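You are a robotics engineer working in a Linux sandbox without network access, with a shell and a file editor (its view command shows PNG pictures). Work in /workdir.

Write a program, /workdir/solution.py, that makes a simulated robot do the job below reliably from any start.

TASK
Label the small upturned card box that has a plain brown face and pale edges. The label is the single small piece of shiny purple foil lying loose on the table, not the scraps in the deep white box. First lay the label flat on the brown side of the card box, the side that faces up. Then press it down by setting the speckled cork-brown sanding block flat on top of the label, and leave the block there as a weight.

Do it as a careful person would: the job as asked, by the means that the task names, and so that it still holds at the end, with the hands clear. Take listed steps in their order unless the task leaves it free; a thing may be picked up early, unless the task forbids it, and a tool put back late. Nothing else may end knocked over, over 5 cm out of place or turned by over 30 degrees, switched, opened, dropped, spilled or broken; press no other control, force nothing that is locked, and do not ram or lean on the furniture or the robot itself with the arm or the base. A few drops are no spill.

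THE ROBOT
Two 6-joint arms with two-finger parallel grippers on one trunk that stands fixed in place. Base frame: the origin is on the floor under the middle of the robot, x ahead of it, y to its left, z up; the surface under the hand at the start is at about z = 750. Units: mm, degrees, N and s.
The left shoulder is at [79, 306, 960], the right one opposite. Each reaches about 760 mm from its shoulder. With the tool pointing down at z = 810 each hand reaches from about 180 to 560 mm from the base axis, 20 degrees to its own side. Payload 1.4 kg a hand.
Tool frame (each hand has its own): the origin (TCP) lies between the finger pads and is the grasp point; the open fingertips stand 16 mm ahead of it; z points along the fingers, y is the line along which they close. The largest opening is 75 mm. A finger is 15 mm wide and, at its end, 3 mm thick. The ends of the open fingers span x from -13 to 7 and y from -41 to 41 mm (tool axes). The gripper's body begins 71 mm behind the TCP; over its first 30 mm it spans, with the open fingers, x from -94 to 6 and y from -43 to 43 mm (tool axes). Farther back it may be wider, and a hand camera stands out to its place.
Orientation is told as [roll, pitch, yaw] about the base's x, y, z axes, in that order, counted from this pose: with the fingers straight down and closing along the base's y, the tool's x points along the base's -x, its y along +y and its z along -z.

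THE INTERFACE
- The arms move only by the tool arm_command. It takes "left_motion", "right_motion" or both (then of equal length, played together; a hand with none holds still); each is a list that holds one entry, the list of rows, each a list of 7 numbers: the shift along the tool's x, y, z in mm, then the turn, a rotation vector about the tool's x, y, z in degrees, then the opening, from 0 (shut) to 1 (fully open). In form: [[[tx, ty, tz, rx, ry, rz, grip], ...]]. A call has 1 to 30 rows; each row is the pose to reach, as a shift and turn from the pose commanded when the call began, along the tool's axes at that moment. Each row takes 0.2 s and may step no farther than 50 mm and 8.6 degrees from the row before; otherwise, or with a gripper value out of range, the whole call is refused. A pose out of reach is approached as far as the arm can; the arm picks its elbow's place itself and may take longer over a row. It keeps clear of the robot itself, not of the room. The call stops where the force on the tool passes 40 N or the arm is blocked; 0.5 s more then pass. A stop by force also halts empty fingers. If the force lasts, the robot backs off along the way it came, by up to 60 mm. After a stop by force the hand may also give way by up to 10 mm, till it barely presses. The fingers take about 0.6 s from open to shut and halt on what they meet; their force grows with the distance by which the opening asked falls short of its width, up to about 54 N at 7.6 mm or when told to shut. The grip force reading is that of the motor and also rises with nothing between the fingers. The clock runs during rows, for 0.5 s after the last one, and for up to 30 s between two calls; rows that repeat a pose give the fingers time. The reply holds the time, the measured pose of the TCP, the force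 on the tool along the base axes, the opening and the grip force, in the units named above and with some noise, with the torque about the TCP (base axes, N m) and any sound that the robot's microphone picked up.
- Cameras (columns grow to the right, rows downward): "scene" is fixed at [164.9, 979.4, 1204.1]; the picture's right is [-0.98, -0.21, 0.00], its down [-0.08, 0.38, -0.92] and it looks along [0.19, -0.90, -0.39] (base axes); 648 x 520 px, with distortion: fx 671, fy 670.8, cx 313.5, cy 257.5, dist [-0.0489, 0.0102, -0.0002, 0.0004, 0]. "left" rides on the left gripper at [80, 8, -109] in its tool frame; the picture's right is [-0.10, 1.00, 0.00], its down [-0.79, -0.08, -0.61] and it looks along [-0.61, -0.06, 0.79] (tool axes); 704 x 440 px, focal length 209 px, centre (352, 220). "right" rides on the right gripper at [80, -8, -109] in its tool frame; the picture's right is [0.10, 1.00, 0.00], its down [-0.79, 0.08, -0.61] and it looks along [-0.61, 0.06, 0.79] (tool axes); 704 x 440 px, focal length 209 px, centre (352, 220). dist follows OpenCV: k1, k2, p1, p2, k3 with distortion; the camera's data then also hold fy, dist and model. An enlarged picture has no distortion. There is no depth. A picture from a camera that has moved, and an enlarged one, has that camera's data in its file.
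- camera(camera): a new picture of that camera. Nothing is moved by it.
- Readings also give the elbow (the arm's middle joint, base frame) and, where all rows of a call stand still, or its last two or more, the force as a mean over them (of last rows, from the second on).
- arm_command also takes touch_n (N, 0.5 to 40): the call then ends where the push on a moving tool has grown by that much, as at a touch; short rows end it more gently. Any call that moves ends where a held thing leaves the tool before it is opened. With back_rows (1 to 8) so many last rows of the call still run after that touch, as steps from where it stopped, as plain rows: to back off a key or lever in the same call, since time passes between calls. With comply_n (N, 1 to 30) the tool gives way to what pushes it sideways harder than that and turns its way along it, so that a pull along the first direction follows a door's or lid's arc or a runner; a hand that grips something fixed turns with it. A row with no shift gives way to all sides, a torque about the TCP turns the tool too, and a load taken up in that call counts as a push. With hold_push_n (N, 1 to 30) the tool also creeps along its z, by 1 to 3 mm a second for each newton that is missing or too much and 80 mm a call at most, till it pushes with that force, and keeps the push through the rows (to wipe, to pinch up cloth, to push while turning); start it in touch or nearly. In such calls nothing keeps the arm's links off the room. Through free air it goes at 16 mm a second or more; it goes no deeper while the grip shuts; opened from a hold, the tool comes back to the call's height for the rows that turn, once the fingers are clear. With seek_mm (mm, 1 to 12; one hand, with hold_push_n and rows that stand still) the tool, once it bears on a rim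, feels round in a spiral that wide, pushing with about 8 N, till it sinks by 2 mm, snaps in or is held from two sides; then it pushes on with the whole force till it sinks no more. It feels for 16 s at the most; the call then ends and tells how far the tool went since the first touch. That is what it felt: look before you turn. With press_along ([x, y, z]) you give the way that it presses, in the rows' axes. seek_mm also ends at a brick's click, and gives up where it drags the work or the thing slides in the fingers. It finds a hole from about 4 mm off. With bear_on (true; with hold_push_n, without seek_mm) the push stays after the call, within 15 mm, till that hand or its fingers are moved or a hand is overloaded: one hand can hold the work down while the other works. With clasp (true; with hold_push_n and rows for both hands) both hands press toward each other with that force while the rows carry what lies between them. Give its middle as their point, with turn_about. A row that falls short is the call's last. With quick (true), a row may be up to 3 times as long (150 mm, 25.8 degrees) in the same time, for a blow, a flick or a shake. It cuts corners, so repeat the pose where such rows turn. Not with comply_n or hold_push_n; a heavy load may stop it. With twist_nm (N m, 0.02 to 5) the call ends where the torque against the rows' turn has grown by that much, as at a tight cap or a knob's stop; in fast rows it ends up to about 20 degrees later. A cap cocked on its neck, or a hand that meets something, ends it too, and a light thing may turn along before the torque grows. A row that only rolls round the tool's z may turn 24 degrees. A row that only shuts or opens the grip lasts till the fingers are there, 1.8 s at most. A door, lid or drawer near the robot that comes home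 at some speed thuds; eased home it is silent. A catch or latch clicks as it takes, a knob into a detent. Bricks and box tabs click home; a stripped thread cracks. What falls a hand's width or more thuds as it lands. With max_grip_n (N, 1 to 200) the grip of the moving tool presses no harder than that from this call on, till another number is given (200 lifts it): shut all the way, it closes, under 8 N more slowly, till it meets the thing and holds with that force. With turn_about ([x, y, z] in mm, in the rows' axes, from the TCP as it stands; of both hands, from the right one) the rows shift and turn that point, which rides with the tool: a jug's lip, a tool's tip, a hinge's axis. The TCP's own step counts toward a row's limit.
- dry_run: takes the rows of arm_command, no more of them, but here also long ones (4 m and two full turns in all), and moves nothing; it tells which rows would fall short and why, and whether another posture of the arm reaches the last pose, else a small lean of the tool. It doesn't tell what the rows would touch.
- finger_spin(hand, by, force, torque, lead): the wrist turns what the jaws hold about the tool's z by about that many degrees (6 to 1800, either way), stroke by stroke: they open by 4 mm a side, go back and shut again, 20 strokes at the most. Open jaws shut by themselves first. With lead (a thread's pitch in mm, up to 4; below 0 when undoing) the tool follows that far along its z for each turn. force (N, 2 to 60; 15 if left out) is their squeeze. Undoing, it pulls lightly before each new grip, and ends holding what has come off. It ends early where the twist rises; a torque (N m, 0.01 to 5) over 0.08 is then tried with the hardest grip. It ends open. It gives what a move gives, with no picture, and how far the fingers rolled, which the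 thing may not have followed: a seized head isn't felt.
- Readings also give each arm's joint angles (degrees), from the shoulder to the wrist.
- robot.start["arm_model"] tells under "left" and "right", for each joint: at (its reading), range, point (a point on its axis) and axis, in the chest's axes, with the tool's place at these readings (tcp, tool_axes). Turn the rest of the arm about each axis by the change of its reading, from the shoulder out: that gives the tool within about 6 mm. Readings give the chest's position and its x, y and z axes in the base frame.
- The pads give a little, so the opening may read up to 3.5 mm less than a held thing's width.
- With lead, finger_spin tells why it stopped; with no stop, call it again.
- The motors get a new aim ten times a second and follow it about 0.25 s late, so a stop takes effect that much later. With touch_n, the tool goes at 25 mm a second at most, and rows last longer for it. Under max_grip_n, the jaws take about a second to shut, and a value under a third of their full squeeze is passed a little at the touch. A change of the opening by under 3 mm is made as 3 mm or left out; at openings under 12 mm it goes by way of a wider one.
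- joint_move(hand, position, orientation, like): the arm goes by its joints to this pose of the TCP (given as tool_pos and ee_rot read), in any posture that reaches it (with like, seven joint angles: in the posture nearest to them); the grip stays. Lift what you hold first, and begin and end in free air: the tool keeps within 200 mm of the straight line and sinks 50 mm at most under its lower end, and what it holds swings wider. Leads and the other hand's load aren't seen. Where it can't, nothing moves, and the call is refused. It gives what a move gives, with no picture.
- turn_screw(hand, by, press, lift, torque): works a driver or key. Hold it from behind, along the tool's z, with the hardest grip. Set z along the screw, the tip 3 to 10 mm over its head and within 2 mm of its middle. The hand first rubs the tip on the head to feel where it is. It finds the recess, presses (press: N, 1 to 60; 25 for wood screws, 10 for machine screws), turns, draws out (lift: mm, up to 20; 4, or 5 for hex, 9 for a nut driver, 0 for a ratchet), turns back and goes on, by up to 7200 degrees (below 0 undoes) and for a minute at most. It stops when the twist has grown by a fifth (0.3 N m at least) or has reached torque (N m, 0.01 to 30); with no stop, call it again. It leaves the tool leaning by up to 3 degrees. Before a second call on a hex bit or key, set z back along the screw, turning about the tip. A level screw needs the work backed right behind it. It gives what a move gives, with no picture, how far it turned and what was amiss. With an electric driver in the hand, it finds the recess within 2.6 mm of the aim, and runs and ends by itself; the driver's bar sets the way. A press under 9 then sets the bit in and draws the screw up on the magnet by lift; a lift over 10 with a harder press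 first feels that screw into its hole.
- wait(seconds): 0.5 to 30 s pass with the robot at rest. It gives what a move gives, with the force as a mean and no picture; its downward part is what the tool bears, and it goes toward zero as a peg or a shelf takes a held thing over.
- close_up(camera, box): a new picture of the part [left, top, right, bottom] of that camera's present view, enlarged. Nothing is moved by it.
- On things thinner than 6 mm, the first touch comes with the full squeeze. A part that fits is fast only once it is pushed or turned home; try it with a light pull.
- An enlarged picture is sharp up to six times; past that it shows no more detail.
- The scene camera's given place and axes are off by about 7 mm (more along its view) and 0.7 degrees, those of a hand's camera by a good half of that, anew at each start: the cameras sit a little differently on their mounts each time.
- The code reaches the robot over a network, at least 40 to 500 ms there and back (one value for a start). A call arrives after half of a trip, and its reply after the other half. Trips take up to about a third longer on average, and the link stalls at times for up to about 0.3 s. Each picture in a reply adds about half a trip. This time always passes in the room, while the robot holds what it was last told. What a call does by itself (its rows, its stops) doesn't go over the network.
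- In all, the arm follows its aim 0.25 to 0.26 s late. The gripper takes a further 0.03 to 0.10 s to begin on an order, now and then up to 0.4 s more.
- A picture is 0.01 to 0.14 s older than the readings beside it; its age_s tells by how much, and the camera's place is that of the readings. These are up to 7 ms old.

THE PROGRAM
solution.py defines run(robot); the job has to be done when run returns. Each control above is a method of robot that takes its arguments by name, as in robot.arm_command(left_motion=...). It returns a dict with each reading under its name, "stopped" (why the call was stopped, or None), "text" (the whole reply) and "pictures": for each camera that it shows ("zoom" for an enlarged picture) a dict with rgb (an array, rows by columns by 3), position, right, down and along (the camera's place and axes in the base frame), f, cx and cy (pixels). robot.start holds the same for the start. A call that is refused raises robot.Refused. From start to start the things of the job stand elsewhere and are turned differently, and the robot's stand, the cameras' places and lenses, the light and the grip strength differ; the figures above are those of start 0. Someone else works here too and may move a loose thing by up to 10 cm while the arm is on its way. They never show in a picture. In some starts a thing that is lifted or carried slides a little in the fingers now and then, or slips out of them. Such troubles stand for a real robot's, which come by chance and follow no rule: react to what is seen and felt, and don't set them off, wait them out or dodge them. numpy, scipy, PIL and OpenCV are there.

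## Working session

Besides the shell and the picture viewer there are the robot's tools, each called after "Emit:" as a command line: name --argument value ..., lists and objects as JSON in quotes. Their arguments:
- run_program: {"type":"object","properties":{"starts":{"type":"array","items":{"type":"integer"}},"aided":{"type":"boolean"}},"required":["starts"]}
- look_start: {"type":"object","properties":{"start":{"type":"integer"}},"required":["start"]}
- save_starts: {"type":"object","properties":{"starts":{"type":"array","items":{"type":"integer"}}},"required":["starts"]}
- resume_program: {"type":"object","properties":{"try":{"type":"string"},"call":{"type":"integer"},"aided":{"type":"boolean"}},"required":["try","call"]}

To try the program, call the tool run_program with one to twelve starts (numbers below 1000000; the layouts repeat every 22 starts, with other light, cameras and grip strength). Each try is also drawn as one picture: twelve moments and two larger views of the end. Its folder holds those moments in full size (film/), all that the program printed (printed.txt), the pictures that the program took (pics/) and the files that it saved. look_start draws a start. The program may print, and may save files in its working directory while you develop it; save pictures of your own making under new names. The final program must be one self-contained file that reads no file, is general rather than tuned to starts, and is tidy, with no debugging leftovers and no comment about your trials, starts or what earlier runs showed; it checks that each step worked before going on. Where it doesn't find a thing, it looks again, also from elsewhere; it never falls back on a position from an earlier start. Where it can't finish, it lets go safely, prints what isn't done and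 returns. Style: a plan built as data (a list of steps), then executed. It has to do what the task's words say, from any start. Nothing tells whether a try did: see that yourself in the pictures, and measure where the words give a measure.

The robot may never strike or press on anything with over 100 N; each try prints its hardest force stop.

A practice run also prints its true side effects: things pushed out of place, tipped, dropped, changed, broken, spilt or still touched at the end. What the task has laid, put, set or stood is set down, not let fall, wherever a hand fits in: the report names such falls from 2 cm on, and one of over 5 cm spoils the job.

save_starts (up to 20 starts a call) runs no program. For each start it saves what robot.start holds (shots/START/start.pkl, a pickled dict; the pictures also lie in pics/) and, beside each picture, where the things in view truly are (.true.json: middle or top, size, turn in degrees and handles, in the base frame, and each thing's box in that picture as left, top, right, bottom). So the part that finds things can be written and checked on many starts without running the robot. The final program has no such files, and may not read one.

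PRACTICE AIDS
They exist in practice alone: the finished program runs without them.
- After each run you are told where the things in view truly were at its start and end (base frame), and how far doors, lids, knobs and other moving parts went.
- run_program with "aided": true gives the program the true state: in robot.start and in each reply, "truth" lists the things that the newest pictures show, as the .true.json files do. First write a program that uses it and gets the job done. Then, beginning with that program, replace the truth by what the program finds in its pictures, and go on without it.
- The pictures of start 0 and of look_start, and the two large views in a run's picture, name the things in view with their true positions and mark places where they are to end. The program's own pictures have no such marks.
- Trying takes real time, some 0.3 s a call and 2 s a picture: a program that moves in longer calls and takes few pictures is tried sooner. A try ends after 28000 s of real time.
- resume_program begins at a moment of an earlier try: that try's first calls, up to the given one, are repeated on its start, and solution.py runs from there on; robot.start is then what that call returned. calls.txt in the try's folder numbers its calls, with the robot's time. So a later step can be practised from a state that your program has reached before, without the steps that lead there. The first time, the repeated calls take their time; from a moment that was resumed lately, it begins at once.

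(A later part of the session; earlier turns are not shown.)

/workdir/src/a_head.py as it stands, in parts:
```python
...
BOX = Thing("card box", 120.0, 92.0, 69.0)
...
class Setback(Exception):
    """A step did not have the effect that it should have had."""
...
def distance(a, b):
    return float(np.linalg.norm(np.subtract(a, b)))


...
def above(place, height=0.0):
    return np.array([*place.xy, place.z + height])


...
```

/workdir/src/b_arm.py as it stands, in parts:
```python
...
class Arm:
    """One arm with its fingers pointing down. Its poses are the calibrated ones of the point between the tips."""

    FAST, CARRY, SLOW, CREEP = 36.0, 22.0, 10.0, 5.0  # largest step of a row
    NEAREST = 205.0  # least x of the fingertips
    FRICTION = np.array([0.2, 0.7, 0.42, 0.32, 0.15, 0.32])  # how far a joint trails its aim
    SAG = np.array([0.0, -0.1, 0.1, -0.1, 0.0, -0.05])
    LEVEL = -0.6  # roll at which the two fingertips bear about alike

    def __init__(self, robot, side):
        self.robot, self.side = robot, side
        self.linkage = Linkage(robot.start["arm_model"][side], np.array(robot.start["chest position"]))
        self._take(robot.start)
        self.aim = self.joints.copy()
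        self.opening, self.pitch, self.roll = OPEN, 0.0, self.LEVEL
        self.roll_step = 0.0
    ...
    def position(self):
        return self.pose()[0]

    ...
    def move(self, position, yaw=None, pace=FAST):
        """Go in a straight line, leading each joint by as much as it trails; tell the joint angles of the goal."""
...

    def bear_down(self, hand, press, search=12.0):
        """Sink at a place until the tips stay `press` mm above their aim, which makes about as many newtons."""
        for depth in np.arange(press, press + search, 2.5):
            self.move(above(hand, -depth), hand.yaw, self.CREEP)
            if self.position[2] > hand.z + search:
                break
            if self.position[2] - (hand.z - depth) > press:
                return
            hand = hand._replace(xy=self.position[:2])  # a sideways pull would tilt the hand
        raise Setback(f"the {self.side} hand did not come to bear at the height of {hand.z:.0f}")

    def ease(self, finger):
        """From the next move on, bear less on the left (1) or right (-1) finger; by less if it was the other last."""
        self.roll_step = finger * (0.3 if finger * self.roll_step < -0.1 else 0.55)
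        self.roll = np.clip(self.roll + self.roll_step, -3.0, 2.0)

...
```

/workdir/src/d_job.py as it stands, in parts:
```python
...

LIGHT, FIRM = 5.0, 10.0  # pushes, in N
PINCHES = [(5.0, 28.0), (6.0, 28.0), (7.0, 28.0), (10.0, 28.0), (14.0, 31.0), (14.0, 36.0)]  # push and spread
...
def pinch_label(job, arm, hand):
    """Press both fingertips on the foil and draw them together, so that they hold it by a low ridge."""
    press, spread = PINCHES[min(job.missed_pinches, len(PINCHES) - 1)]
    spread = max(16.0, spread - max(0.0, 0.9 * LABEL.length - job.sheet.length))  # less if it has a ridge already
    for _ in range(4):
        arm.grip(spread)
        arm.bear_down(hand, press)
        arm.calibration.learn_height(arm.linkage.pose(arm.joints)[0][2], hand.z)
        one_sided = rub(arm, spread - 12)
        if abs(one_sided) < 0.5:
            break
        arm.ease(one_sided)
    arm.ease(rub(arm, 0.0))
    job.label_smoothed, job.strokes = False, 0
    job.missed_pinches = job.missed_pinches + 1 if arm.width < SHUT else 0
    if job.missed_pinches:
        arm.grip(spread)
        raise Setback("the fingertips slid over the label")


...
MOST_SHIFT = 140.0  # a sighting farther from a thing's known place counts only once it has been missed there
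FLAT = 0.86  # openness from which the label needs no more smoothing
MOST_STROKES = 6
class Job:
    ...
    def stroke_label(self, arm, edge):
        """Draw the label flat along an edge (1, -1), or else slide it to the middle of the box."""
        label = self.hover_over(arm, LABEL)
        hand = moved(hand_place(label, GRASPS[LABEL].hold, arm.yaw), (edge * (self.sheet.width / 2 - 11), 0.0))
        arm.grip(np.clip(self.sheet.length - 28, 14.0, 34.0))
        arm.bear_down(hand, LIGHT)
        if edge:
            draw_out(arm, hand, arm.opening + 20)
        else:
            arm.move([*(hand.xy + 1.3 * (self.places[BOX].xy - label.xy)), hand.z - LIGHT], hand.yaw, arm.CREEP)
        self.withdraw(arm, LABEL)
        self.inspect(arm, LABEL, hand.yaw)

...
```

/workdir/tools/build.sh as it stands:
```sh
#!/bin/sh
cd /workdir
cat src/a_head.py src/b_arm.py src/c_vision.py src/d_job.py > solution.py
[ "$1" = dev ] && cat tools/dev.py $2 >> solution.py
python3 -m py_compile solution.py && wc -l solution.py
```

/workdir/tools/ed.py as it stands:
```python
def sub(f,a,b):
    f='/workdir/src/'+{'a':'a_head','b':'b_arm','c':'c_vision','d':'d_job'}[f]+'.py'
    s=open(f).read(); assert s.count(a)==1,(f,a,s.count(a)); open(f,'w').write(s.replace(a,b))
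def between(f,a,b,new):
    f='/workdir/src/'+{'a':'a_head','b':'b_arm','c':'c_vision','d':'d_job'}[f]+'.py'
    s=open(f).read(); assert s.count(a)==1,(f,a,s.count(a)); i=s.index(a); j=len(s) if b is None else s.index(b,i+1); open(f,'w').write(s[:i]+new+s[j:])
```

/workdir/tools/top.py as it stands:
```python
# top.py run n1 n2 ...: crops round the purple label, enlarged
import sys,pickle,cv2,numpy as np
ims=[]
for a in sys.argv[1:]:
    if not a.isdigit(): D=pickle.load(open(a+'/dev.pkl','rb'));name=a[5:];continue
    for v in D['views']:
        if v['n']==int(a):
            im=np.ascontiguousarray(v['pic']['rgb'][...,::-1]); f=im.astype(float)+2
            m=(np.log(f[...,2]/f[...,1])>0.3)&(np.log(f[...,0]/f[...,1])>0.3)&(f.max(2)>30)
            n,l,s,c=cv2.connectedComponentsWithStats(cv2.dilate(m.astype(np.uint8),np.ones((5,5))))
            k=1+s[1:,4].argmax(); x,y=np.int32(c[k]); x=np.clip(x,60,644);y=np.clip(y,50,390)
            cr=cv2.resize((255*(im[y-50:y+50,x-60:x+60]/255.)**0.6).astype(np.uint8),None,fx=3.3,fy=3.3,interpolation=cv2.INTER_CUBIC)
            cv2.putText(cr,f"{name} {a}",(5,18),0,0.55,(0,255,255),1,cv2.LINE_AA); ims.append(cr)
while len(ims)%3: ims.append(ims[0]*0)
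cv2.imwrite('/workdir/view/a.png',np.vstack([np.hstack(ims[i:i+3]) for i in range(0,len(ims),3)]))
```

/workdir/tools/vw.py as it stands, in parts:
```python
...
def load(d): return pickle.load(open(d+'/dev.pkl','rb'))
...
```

```bash
cd /workdir; sed -n '38,150p' runs/042_start35/dev.txt | grep -vE "v36|v22" | sed -E 's/ sand\[[^]]*\]( y[-0-9.]+ ft\[[^]]*\])?//; s/\| b.*//; s/ z\[[^]]*\]//' | cut -c1-150
```

```text
 35  64.7 l grip 75.0 w 75.0 F -1.4 [ 269.6  252.1  865.1] foil[277, 252, 826] L32/39 W36/45 y-3 o0.60
 35  64.7 ####   withdrawn foil[277, 252, 826] L32/39 W36/45 y-3 o0.60
 37  66.1 l LOOK  card[ 5.  -0.8 -1.7] labe[ 3.1 -1.   3.1]^ len43 o0.54 
 37  66.1 #### lay  foil[277, 252, 826] L32/39 W36/45 y-3 o0.60 
 37  66.1 ===== smooth the label out
 39  71.5 l LOOK  card[ 1.4  1.6 -1.4] labe[ 1.   1.7 -2.8]^ len48 o0.60 
 42  78.7 l LOOK  card[ 4.8  1.1 -1.7] labe[ 3.2  2.7  2.4]^ len41 o0.47 
 44  81.0 l LOOK  card[ 4.4  1.5 -1.6] labe[ 3.   3.   3.1]^ len41 o0.48 
 45  83.5 l grip 14.0 w 13.8 F -1.3 [ 279.8  254.8  841. ] foil[268, 253, 826] L28/39 W36/45 y-5 o0.59
 46  86.1 l move [ 280.  255.  815.] y-90 p0 v5 err [-0.5  0.8  4.3] dy0.1 F [ 0.3 -0.8  7.6] w13.8 
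 47  87.7 l move [ 279.5  255.9  812.5] y-90 p0 v5 err [ 0.2  0.2  6.5] dy0.1 F [-0.8 -1.9 13.5] w13.8 
 48  90.1 l move [ 258.4  254.3  815. ] y-90 p0 v5 err [10.6 -1.4  4.9] dy-0.1 F [ 3.3 -0.3  4.3] w13.6 
 49  92.2 l move [ 269.   252.9  833.9] y-90 p0 v5 err [-0.8  0.8 -1.6] dy0.0 F [-2.3  0.4 -0.4] w13.8 
 51  95.4 l grip 75.0 w 74.9 F -2.2 [ 269.6  253.5  865.7] foil[255, 251, 825] L29/41 W36/44 y-8 o0.56
 51  95.4 ####   withdrawn foil[255, 251, 825] L29/41 W36/44 y-8 o0.56
 53  96.8 l LOOK  card[ 5.1  0.2 -1.6] labe[ 2.7  1.5  2.5]^ len39 o0.46 
 55 102.0 l LOOK  card[ 1.1  1.7 -1.3] labe[ 0.9  1.8 -3.9]^ len48 o0.61 
 58 109.3 l LOOK  card[ 4.9  0.4 -1.5] labe[ 3.1  2.5  1.5]^ len40 o0.45 
 60 111.4 l LOOK  card[ 4.7  0.8 -1.4] labe[ 3.3  2.7  0.4]^ len41 o0.47 
 61 113.8 l grip 14.0 w 13.8 F -1.2 [ 258.3  254.1  840.9] foil[246, 252, 826] L28/40 W36/45 y-12 o0.60
 62 116.7 l move [ 256.5  241.1  815. ] y-98 p0 v5 err [-0.1  2.2  4.2] dy0.1 F [ 0.8  0.5  6.7] w13.8 
 63 118.4 l move [ 256.4  243.3  812.5] y-98 p0 v5 err [ 0.2  1.1  6.3] dy-0.0 F [ 0.4 -1.5 13.3] w13.8 
 64 120.0 l move [ 256.7  244.4  810. ] y-98 p0 v5 err [ 0.1  0.2  8.6] dy-0.0 F [-2.1 -3.4 16.4] w13.8 
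 65 122.1 l move [ 256.7  244.6  807.5] y-98 p0 v5 err [  0.3   0.3  10.6] dy0.1 F [-4.  -2.5 19.3] w13.9 
 67 125.4 l grip 34.0 w 33.8 F 1.3 [ 256.6  245.2  819.8] foil[234, 253, 825] L31/42 W37/43 y-24 o0.59
 68 125.4 #### RUB 14>34 roll 0.4 meas 0.4 true share -1.1 seen -0.8 gain 1 hand 2 foil[234, 253, 825] L31/42 W37/43 y-24 o0.59
 69 128.1 l move [ 258.7  245.2  833.6] y-98 p0 v5 err [ 0.5 -0.2  0.5] dy0.0 F [-0.3  0.4 -2.2] w33.8 
 71 131.3 l grip 75.0 w 75.0 F -1.4 [ 262.1  244.6  866.6] foil[235, 253, 825] L30/42 W37/45 y-22 o0.60
 71 131.3 ####   withdrawn foil[235, 253, 825] L30/42 W37/45 y-22 o0.60
 73 132.7 l LOOK  card[ 3.5 -1.5  1.6] labe[ 2.7 -0.1  3.9]^ len41 o0.48 
 75 138.3 l LOOK  card[-0.1  0.7  1.9] labe[ 0.6  0.7 -0.8]^ len49 o0.61 
 78 145.5 l LOOK  card[-1.9 -1.8  1.6] labe[-1.5  0.2  6.5]^ len45 o0.68 
 80 148.2 l LOOK  card[-1.8 -1.2  1.9] labe[-1.2  0.5  6.2]^ len43 o0.66 
 81 150.7 l grip 15.360336303710938 w 15.5 F -0.5 [ 233.6  253.2  840.6] foil[226, 256, 825] L28/41 W37/45 y-25 o0.58
 82 153.3 l move [ 233.8  253.5  815. ] y74 p0 v5 err [-1.1 -0.6  4.4] dy-0.1 F [-3.7  0.  10.9] w15.7 
 83 155.0 l move [ 232.7  252.9  812.5] y74 p0 v5 err [-0.4 -0.6  6.6] dy-0.2 F [-1.6  2.4 15.8] w15.7 
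 84 158.2 l move [ 265.5  252.6  815. ] y74 p0 v5 err [-20.6  -1.4   3.3] dy-0.2 F [-5.3 -0.6  6.2] w15.0 
 85 160.6 l move [ 244.9  251.2  832.3] y74 p0 v5 err [-0.6  0.3  1.3] dy0.0 F [ 1.6  0.1  0.8] w15.5 
 87 163.8 l grip 75.0 w 74.9 F -1.6 [ 244.7  251.6  865. ] foil[237, 255, 828] L15/28 W28/47 y-22 o0.42
 87 163.8 ####   withdrawn foil[237, 255, 828] L15/28 W28/47 y-22 o0.42
 89 165.2 l LOOK  card[-1.2 -0.2  1.8] labe[-2.2 -1.2 15. ]^ len28 o0.37 
 91 171.3 l LOOK  card[-0.2  1.6  1.5] labe[ 1.6 -0.7  9.2]^ len31 o0.39 
 94 179.4 l LOOK  card[-1.7 -0.9  1.8] labe[ -2.1   1.7 -75.7]^ len59 o0.43 
 94 179.4 ####!!!!! smooth the label out Setback('the label has gone from under the hand') foil[237, 255, 828] L15/28 W28/47 y-22 o0.42
 95 181.6 ===== smooth the label out
 97 187.1 l LOOK  card[-0.4  2.2  1.5] labe[  1.7   0.3 -79.7]^ len49 o0.39 
100 191.2 l LOOK  card[-0.2  1.9  1.6] labe[  4.7  -2.4 -85.3]^ len49 o0.47 
102 193.4 l LOOK  card[-0.4  2.   1.5] labe[  4.1  -2.2 -83.7]^ len50 o0.45 
103 200.4 l grip 22.10040283203125 w 22.6 F -0.5 [ 241.   252.9  838.6] foil[236, 246, 828] L15/29 W28/47 y-19 o0.41
104 203.6 l move [ 241.1  252.8  815. ] y-16 p0 v5 err [-1.4  0.4  4.1] dy0.1 F [-1.8  0.   8.5] w22.7 
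105 205.0 l move [ 239.7  253.2  812.5] y-16 p0 v5 err [-0.5 -0.6  6.6] dy-0.0 F [ 0.2 -0.1 13. ] w22.7 
106 208.3 l move [ 273.   254.3  815. ] y-16 p0 v5 err [-11.3   1.5   4.3] dy-0.0 F [-0.8  0.2  7.2] w22.7 
107 210.5 l move [ 261.6  255.9  833.3] y-16 p0 v5 err [-1.  -0.5 -0.4] dy0.0 F [ 3.7  0.1 -0.8] w22.7 
109 213.7 l grip 75.0 w 74.9 F -1.2 [ 261.1  254.9  865.1] foil[260, 243, 826] L23/45 W32/45 y0 o0.55
109 213.7 ####   withdrawn foil[260, 243, 826] L23/45 W32/45 y0 o0.55
111 215.2 l LOOK  card[-0.1  1.7  1.6] labe[ 2.1 -3.6 33.5]^ len41 o0.48 
113 217.5 l LOOK  card[-0.1  0.8  1.6] labe[ 1.7 -3.3 27.5]^ len43 o0.47 
116 223.0 l LOOK  card[ 2.4  1.   1.4] labe[ 3.3 -1.5 18.7]^ len44 o0.48 
118 225.6 l LOOK  card[ 2.7  1.   1.5] labe[  2.9   0.2  16.1]^ len45 o0.47 
119 228.0 l grip 16.84552001953125 w 16.5 F 0.1 [ 260.8  243.1  839.8] foil[252, 241, 826] L22/45 W32/45 y-1 o0.53
120 230.7 l move [ 262.9  243.2  815. ] y-74 p0 v5 err [-1.4  0.9  3.6] dy0.0 F [-1.6 -0.1  8.1] w16.6 
121 232.1 l move [ 261.5  244.1  812.5] y-74 p0 v5 err [-0.1 -0.3  5.8] dy-0.1 F [-2.4  0.5 13.3] w16.6 
122 234.1 l move [ 270.4  255.9  815. ] y-73 p0 v5 err [-4.2 -3.3  3.6] dy0.5 F [-4.   0.   6.9] w16.6 
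123 236.1 l move [ 266.3  252.6  832.6] y-74 p0 v5 err [-1.  -0.8 -0.2] dy0.0 F [ 0.9  0.9 -1.8] w16.5 
125 239.4 l grip 75.0 w 75.0 F -1.7 [ 266.6  251.8  865. ] foil[246, 250, 826] L30/47 W31/41 y-14 o0.59
125 239.4 ####   withdrawn foil[246, 250, 826] L30/47 W31/41 y-14 o0.59
127 240.9 l LOOK  card[ 2.6  0.   1.6] labe[ 3.7 -2.8 17.3]^ len47 o0.50 
129 245.3 l LOOK  card[ 0.5  1.2  1.9] labe[ 3.5 -0.9 -7.6]^ len58 o0.53 
132 252.4 l LOOK  card[-1.3 -0.3  1.9] labe[ 1.  -1.8 21.3]^ len49 o0.64 
132 252.4 ####!!!!! smooth the label out Setback('the label has gone from under the hand') foil[246, 250, 826] L30/47 W31/41 y-14 o0.59
133 254.8 ===== smooth the label out
135 260.1 l LOOK  card[-0.2  1.2  1.5] labe[ 1.8  0.   7.9]^ len52 o0.54 
```

```bash
cd /workdir; python3 tools/top.py runs/042_start35 12 14 17 20 30 32 42 47 75 94 116 132
```

```text
(no output)
```

View /workdir/view/a.png

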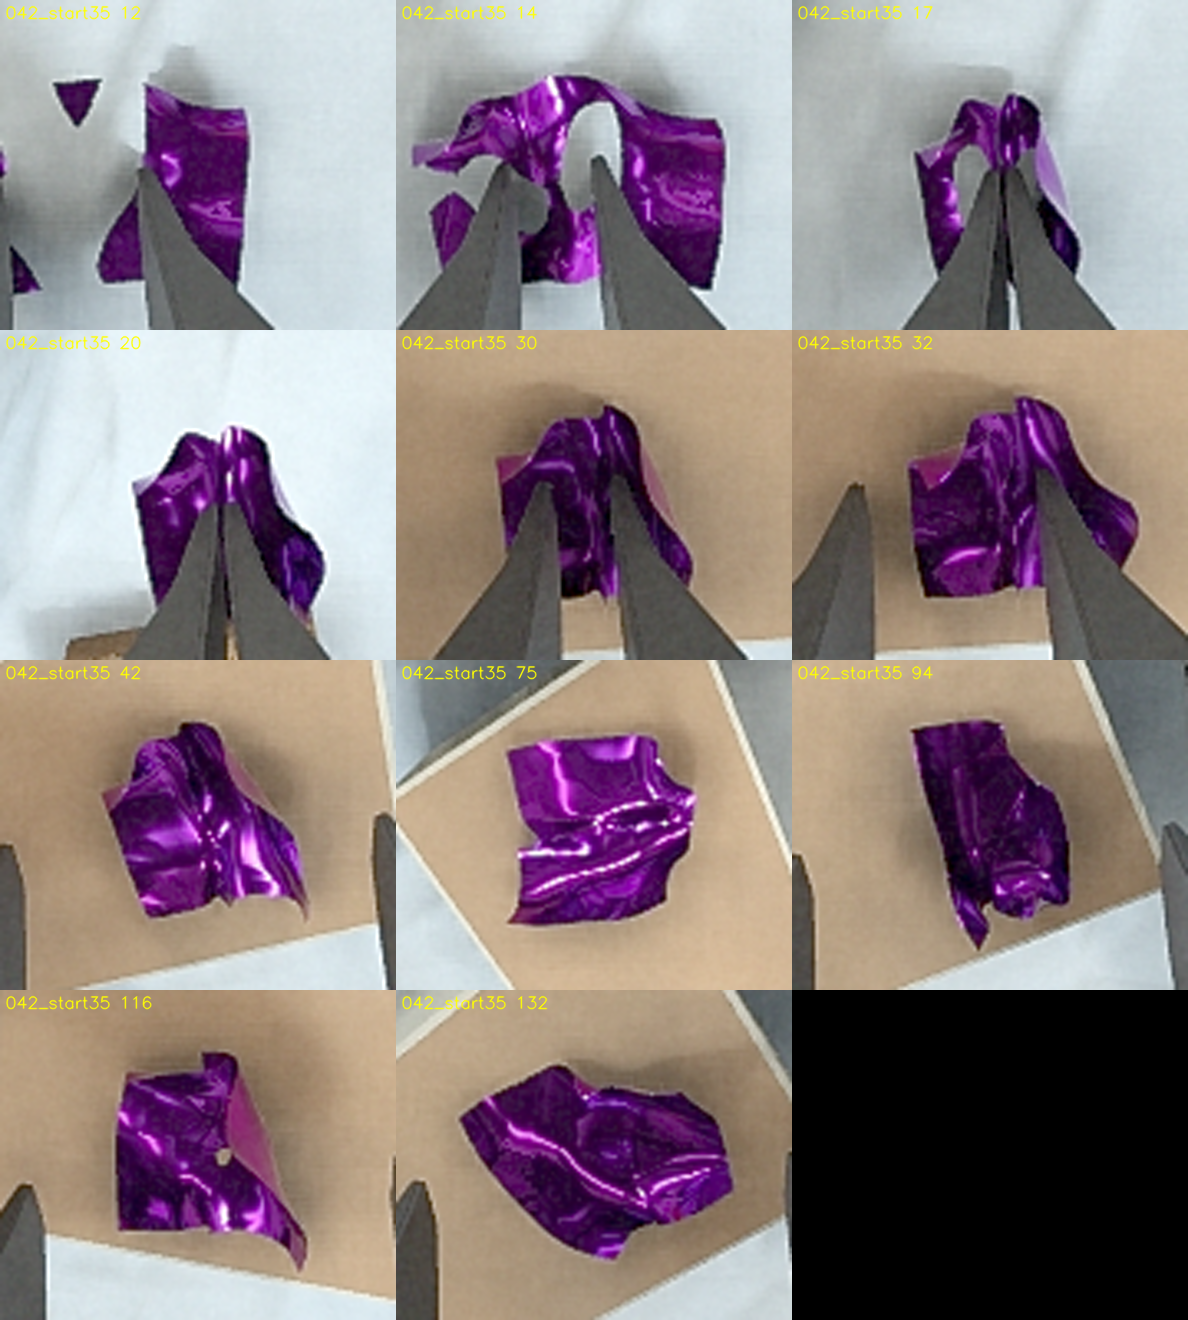

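```bash
cd /workdir; for s in 35 52; do echo == $s; sed -n '1,34p' runs/042_start$s/dev.txt | grep -E "v5|grip" | sed -E 's/ sand\[[^]]*\]( y[-0-9.]+ ft\[[^]]*\])?//; s/\| b.*//' | cut -c1-160 | head -11; done; cat > tools/stiff.py <<'E'
import re,sys,numpy as np
R=[]
for d in sys.argv[1:]:
    try: T=open(d+'/dev.txt').read().split('\n')
    except Exception: continue
    for l in T:
        m=re.search(r' l move \[([^\]]*)\] y(-?\d+) p(\d+) v5 err \[([^\]]*)\] dy\S+ F \[([^\]]*)\]',l)
        if not m: continue
        g=np.array(m[1].split(),float); e=np.array(m[4].split(),float); F=np.array(m[5].split(),float)
        if e[2]>3 and np.hypot(*e[:2])<3: R.append((np.hypot(g[0]-79,g[1]-306),g[2]>790,e[2],F[2]))
R=np.array(R)
for top in (0,1):
  for lo in range(150,480,40):
    k=(R[:,1]==top)&(R[:,0]>=lo)&(R[:,0]<lo+40)
    if k.sum()>1: q=R[k,3]/R[k,2]; print('box' if top else 'table',lo,k.sum(),'N/mm %.2f sd %.2f'%(q.mean(),q.std()))
E
python3 tools/stiff.py runs/03[3-9]* runs/04*
```

```text
== 35
 10  18.8 l grip 28.0 w 28.0 F 1.0 [ 274.6   51.5  768.5] foil[275, 55, 754] L66/68 W48/48 y27 z[7, 0, 2, 6] o1.00
 11  21.2 l move [ 277.2   52.7  746. ] y-63 p0 v5 err [-2.5 -0.1  7.8] dy-0.1 F [-2.8  2.1  8.5] w28.2 
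 13  23.4 l grip 16.0 w 16.3 F 6.6 [ 274.4   52.4  750.9] foil[276, 56, 755] L55/59 W38/45 y32 z[10, 0, 6, 14] o0.93
 16  26.4 l grip 0.0 w 1.4 F 6.2 [ 274.9   52.8  750.9] foil[276, 54, 758] L23/26 W38/46 y17 z[10, 0, 11, 26] o0.49
 18  29.1 l move [ 276.6   53.3  771.2] y-62 p0 v5 err [-0.6 -1.3 -1. ] dy0.0 F [ 0.1 -0.4 -2.1] w1.4 foil[279, 54, 775] L30/28 W39/46 y19 z[10, 0, 11, 24] o0.5
 25  42.9 l move [ 262.6  250.4  815.2] y-84 p0 v5 err [ 0.5  1.   4.3] dy0.3 F [ 1.  -1.4  6.9] w1.4 foil[263, 249, 826] L24/28 W38/47 y-3 z[11, 0, 12, 26] o0.
 26  44.6 l move [ 263.   251.4  812.7] y-84 p0 v5 err [ 0.2  0.3  6.6] dy0.3 F [ 1.3 -1.8 10.2] w1.4 foil[263, 249, 826] L24/27 W38/46 y-2 z[11, 0, 12, 26] o0.
 27  47.0 l grip 12.0 w 12.2 F 0.3 [ 262.4  252.5  820.1] foil[265, 250, 826] L29/35 W37/45 y-4 z[11, 0, 10, 25] o0.53
 28  48.9 l move [ 262.4  252.5  810.2] y-85 p0 v5 err [ 0.8  0.   8.7] dy-0.2 F [-1.8 -4.2 16.9] w11.8 
 29  50.9 l move [ 263.2  252.5  807.7] y-85 p0 v5 err [  0.4   0.4  11.1] dy-0.2 F [-2.8 -2.7 18.7] w11.8 
== 52
 10  20.8 l grip 28.0 w 28.1 F 1.7 [ 422.6  196.9  768.6] foil[425, 205, 754] L66/68 W48/48 y27 z[7, 0, 2, 6] o1.00
 11  23.2 l move [ 421.3  198.1  746. ] y-60 p0 v5 err [ 0.3  0.5  5.9] dy0.1 F [ 2.  -0.8  6.8] w28.2 
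 13  25.8 l grip 16.0 w 15.8 F 5.5 [ 422.1  199.3  751.1] foil[430, 209, 753] L65/64 W48/47 y28 z[0, 9, 8, 13] o1.00
 15  27.6 l grip 28.0 w 27.8 F 6.4 [ 424.4  200.8  751.1] foil[428, 208, 753] L65/66 W47/48 y28 z[0, 9, 8, 13] o1.00
 16  29.2 l move [ 421.3  198.1  746. ] y-60 p0 v5 err [ 3.   2.4  5. ] dy-0.2 F [-3.4  0.1  4.6] w27.8 
 17  30.8 l move [ 424.3  200.5  743.5] y-60 p0 v5 err [ 0.6  1.   7. ] dy-0.0 F [-4.  -0.4  6.9] w27.9 
 19  33.1 l grip 16.0 w 15.1 F 6.2 [ 425.6  201.9  750.9] foil[428, 208, 754] L35/47 W46/38 y24 z[0, 10, 17, 13] o0.77
 22  35.8 l grip 0.0 w 1.3 F 6.7 [ 425.7  201.9  751. ] foil[428, 207, 755] L27/33 W42/37 y36 z[2, 0, 9, 6] o0.63
 24  38.5 l move [ 426.7  201.6  771.2] y-60 p0 v5 err [-0.   1.6 -1. ] dy0.0 F [ 0.4  0.  -2. ] w1.3 foil[429, 208, 771] L30/36 W42/37 y32 z[1, 0, 9, 8] o0.60
table 230 3 N/mm 1.54 sd 0.08
table 310 66 N/mm 1.04 sd 0.16
table 350 46 N/mm 0.88 sd 0.21
table 390 4 N/mm 0.70 sd 0.03
table 430 20 N/mm 0.68 sd 0.11
box 150 34 N/mm 1.96 sd 0.25
box 190 103 N/mm 1.61 sd 0.33
box 230 9 N/mm 1.26 sd 0.18
box 270 117 N/mm 1.15 sd 0.25
box 310 63 N/mm 0.99 sd 0.29
box 350 249 N/mm 0.94 sd 0.28
box 390 5 N/mm 0.70 sd 0.07
```

```bash
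cd /workdir; cat > tools/opens.py <<'E'
import re,sys,numpy as np
R=[];G=[]
for d in sys.argv[1:]:
    try: T=open(d+'/dev.txt').read().split('\n')
    except Exception: continue
    seq=[]
    for i,l in enumerate(T):
        if 'withdrawn foil' in l:
            t=float(re.search(r' o([\d.]+)',l)[1])
            nx=[x for x in T[i:i+4] if 'LOOK' in x and '^ len' in x]
            if nx: R.append((float(re.search(r' o([\d.]+) \|',nx[0])[1]),t)); seq.append(R[-1])
    for a,b in zip(seq,seq[1:]): G.append((a[0],b[1]-a[1]))
R=np.array(R);G=np.array(G)
for lo in np.r_[0.4,0.6,np.arange(0.7,1.0,0.03)]:
    hi=lo+(0.2 if lo<0.5 else 0.1 if lo<0.65 else 0.03)
    k=(R[:,0]>=lo)&(R[:,0]<hi); g=G[(G[:,0]>=lo)&(G[:,0]<hi),1]
    if k.any(): print('%.2f n%d true %.2f min %.2f | next gain'%(lo,k.sum(),R[k,1].mean(),R[k,1].min()), ('%.3f worst %.2f n%d'%(g.mean(),g.min(),len(g))) if len(g) else '')
E
python3 tools/opens.py runs/03[7-9]* runs/04[12]*
```

```text
0.40 n18 true 0.61 min 0.55 | next gain 0.022 worst -0.18 n17
0.60 n16 true 0.76 min 0.71 | next gain 0.030 worst -0.04 n16
0.70 n10 true 0.79 min 0.76 | next gain 0.003 worst -0.11 n7
0.73 n16 true 0.82 min 0.76 | next gain 0.028 worst -0.02 n16
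0.76 n24 true 0.87 min 0.80 | next gain 0.006 worst -0.08 n22
0.79 n56 true 0.88 min 0.80 | next gain 0.016 worst -0.10 n49
0.82 n21 true 0.90 min 0.84 | next gain 0.026 worst -0.06 n19
0.85 n13 true 0.93 min 0.87 | next gain -0.050 worst -0.05 n1
0.88 n5 true 0.98 min 0.95 | next gain 
0.91 n2 true 1.00 min 1.00 | next gain 
0.94 n1 true 0.87 min 0.87 | next gain 0.070 worst 0.07 n1
```

```bash
cd /workdir; PYTHONPATH=tools python3 - <<'E'
from ed import *
between('b','    def bear_down(','    def ease(','''    def depth_for(self, hand, push):
        """How far below a surface the tips have to aim in order to push on it with about so many newtons."""
        return max(4.0, push * distance(hand.xy, self.linkage.foot) / self.STIFFNESS)

    def bear_down(self, hand, push, search=12.0):
        """Sink at a place until the tips stay so far above their aim that they push as hard as asked."""
        lag = self.depth_for(hand, push)
        for depth in np.arange(lag, lag + search, 2.5):
            self.move(above(hand, -depth), hand.yaw, self.CREEP)
            if self.position[2] > hand.z + search:
                break
            if self.position[2] - (hand.z - depth) > lag:
                return
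            hand = hand._replace(xy=self.position[:2])  # a sideways pull would tilt the hand
        raise Setback(f"the {self.side} hand did not come to bear at the height of {hand.z:.0f}")

''')
sub('b','''    LEVEL = -0.6''','''    STIFFNESS = 350.0  # push of the soft arm for each mm that it is held up, times its reach
    LEVEL = -0.6''')
sub('d','LIGHT, FIRM = 5.0, 10.0','LIGHT, FIRM = 4.5, 14.0')
sub('d','''            arm.move([*(hand.xy + 1.3 * (self.places[BOX].xy - label.xy)), hand.z - LIGHT], hand.yaw, arm.CREEP)
''','''            goal = hand._replace(xy=hand.xy + 1.3 * (self.places[BOX].xy - label.xy))
            arm.move(above(goal, -arm.depth_for(goal, LIGHT)), hand.yaw, arm.CREEP)
''')
sub('d','''    press, spread = PINCHES''','''    push, spread = PINCHES''')
sub('d','''        arm.bear_down(hand, press)
''','''        arm.bear_down(hand, push)
''')
sub('d','FLAT = 0.86','FLAT = 0.85')
E
python3 - <<'E'
import pickle
D=pickle.load(open('/workdir/runs/042_start35/dev.pkl','rb')); print(D['start']['arm_model']['left']['point'][0], D['start']['chest position'])
E
sh tools/build.sh dev
```

```text
[60.0, 300.0, -40.9] [-0.1, 0.1, 960.1]
1329 solution.py
```

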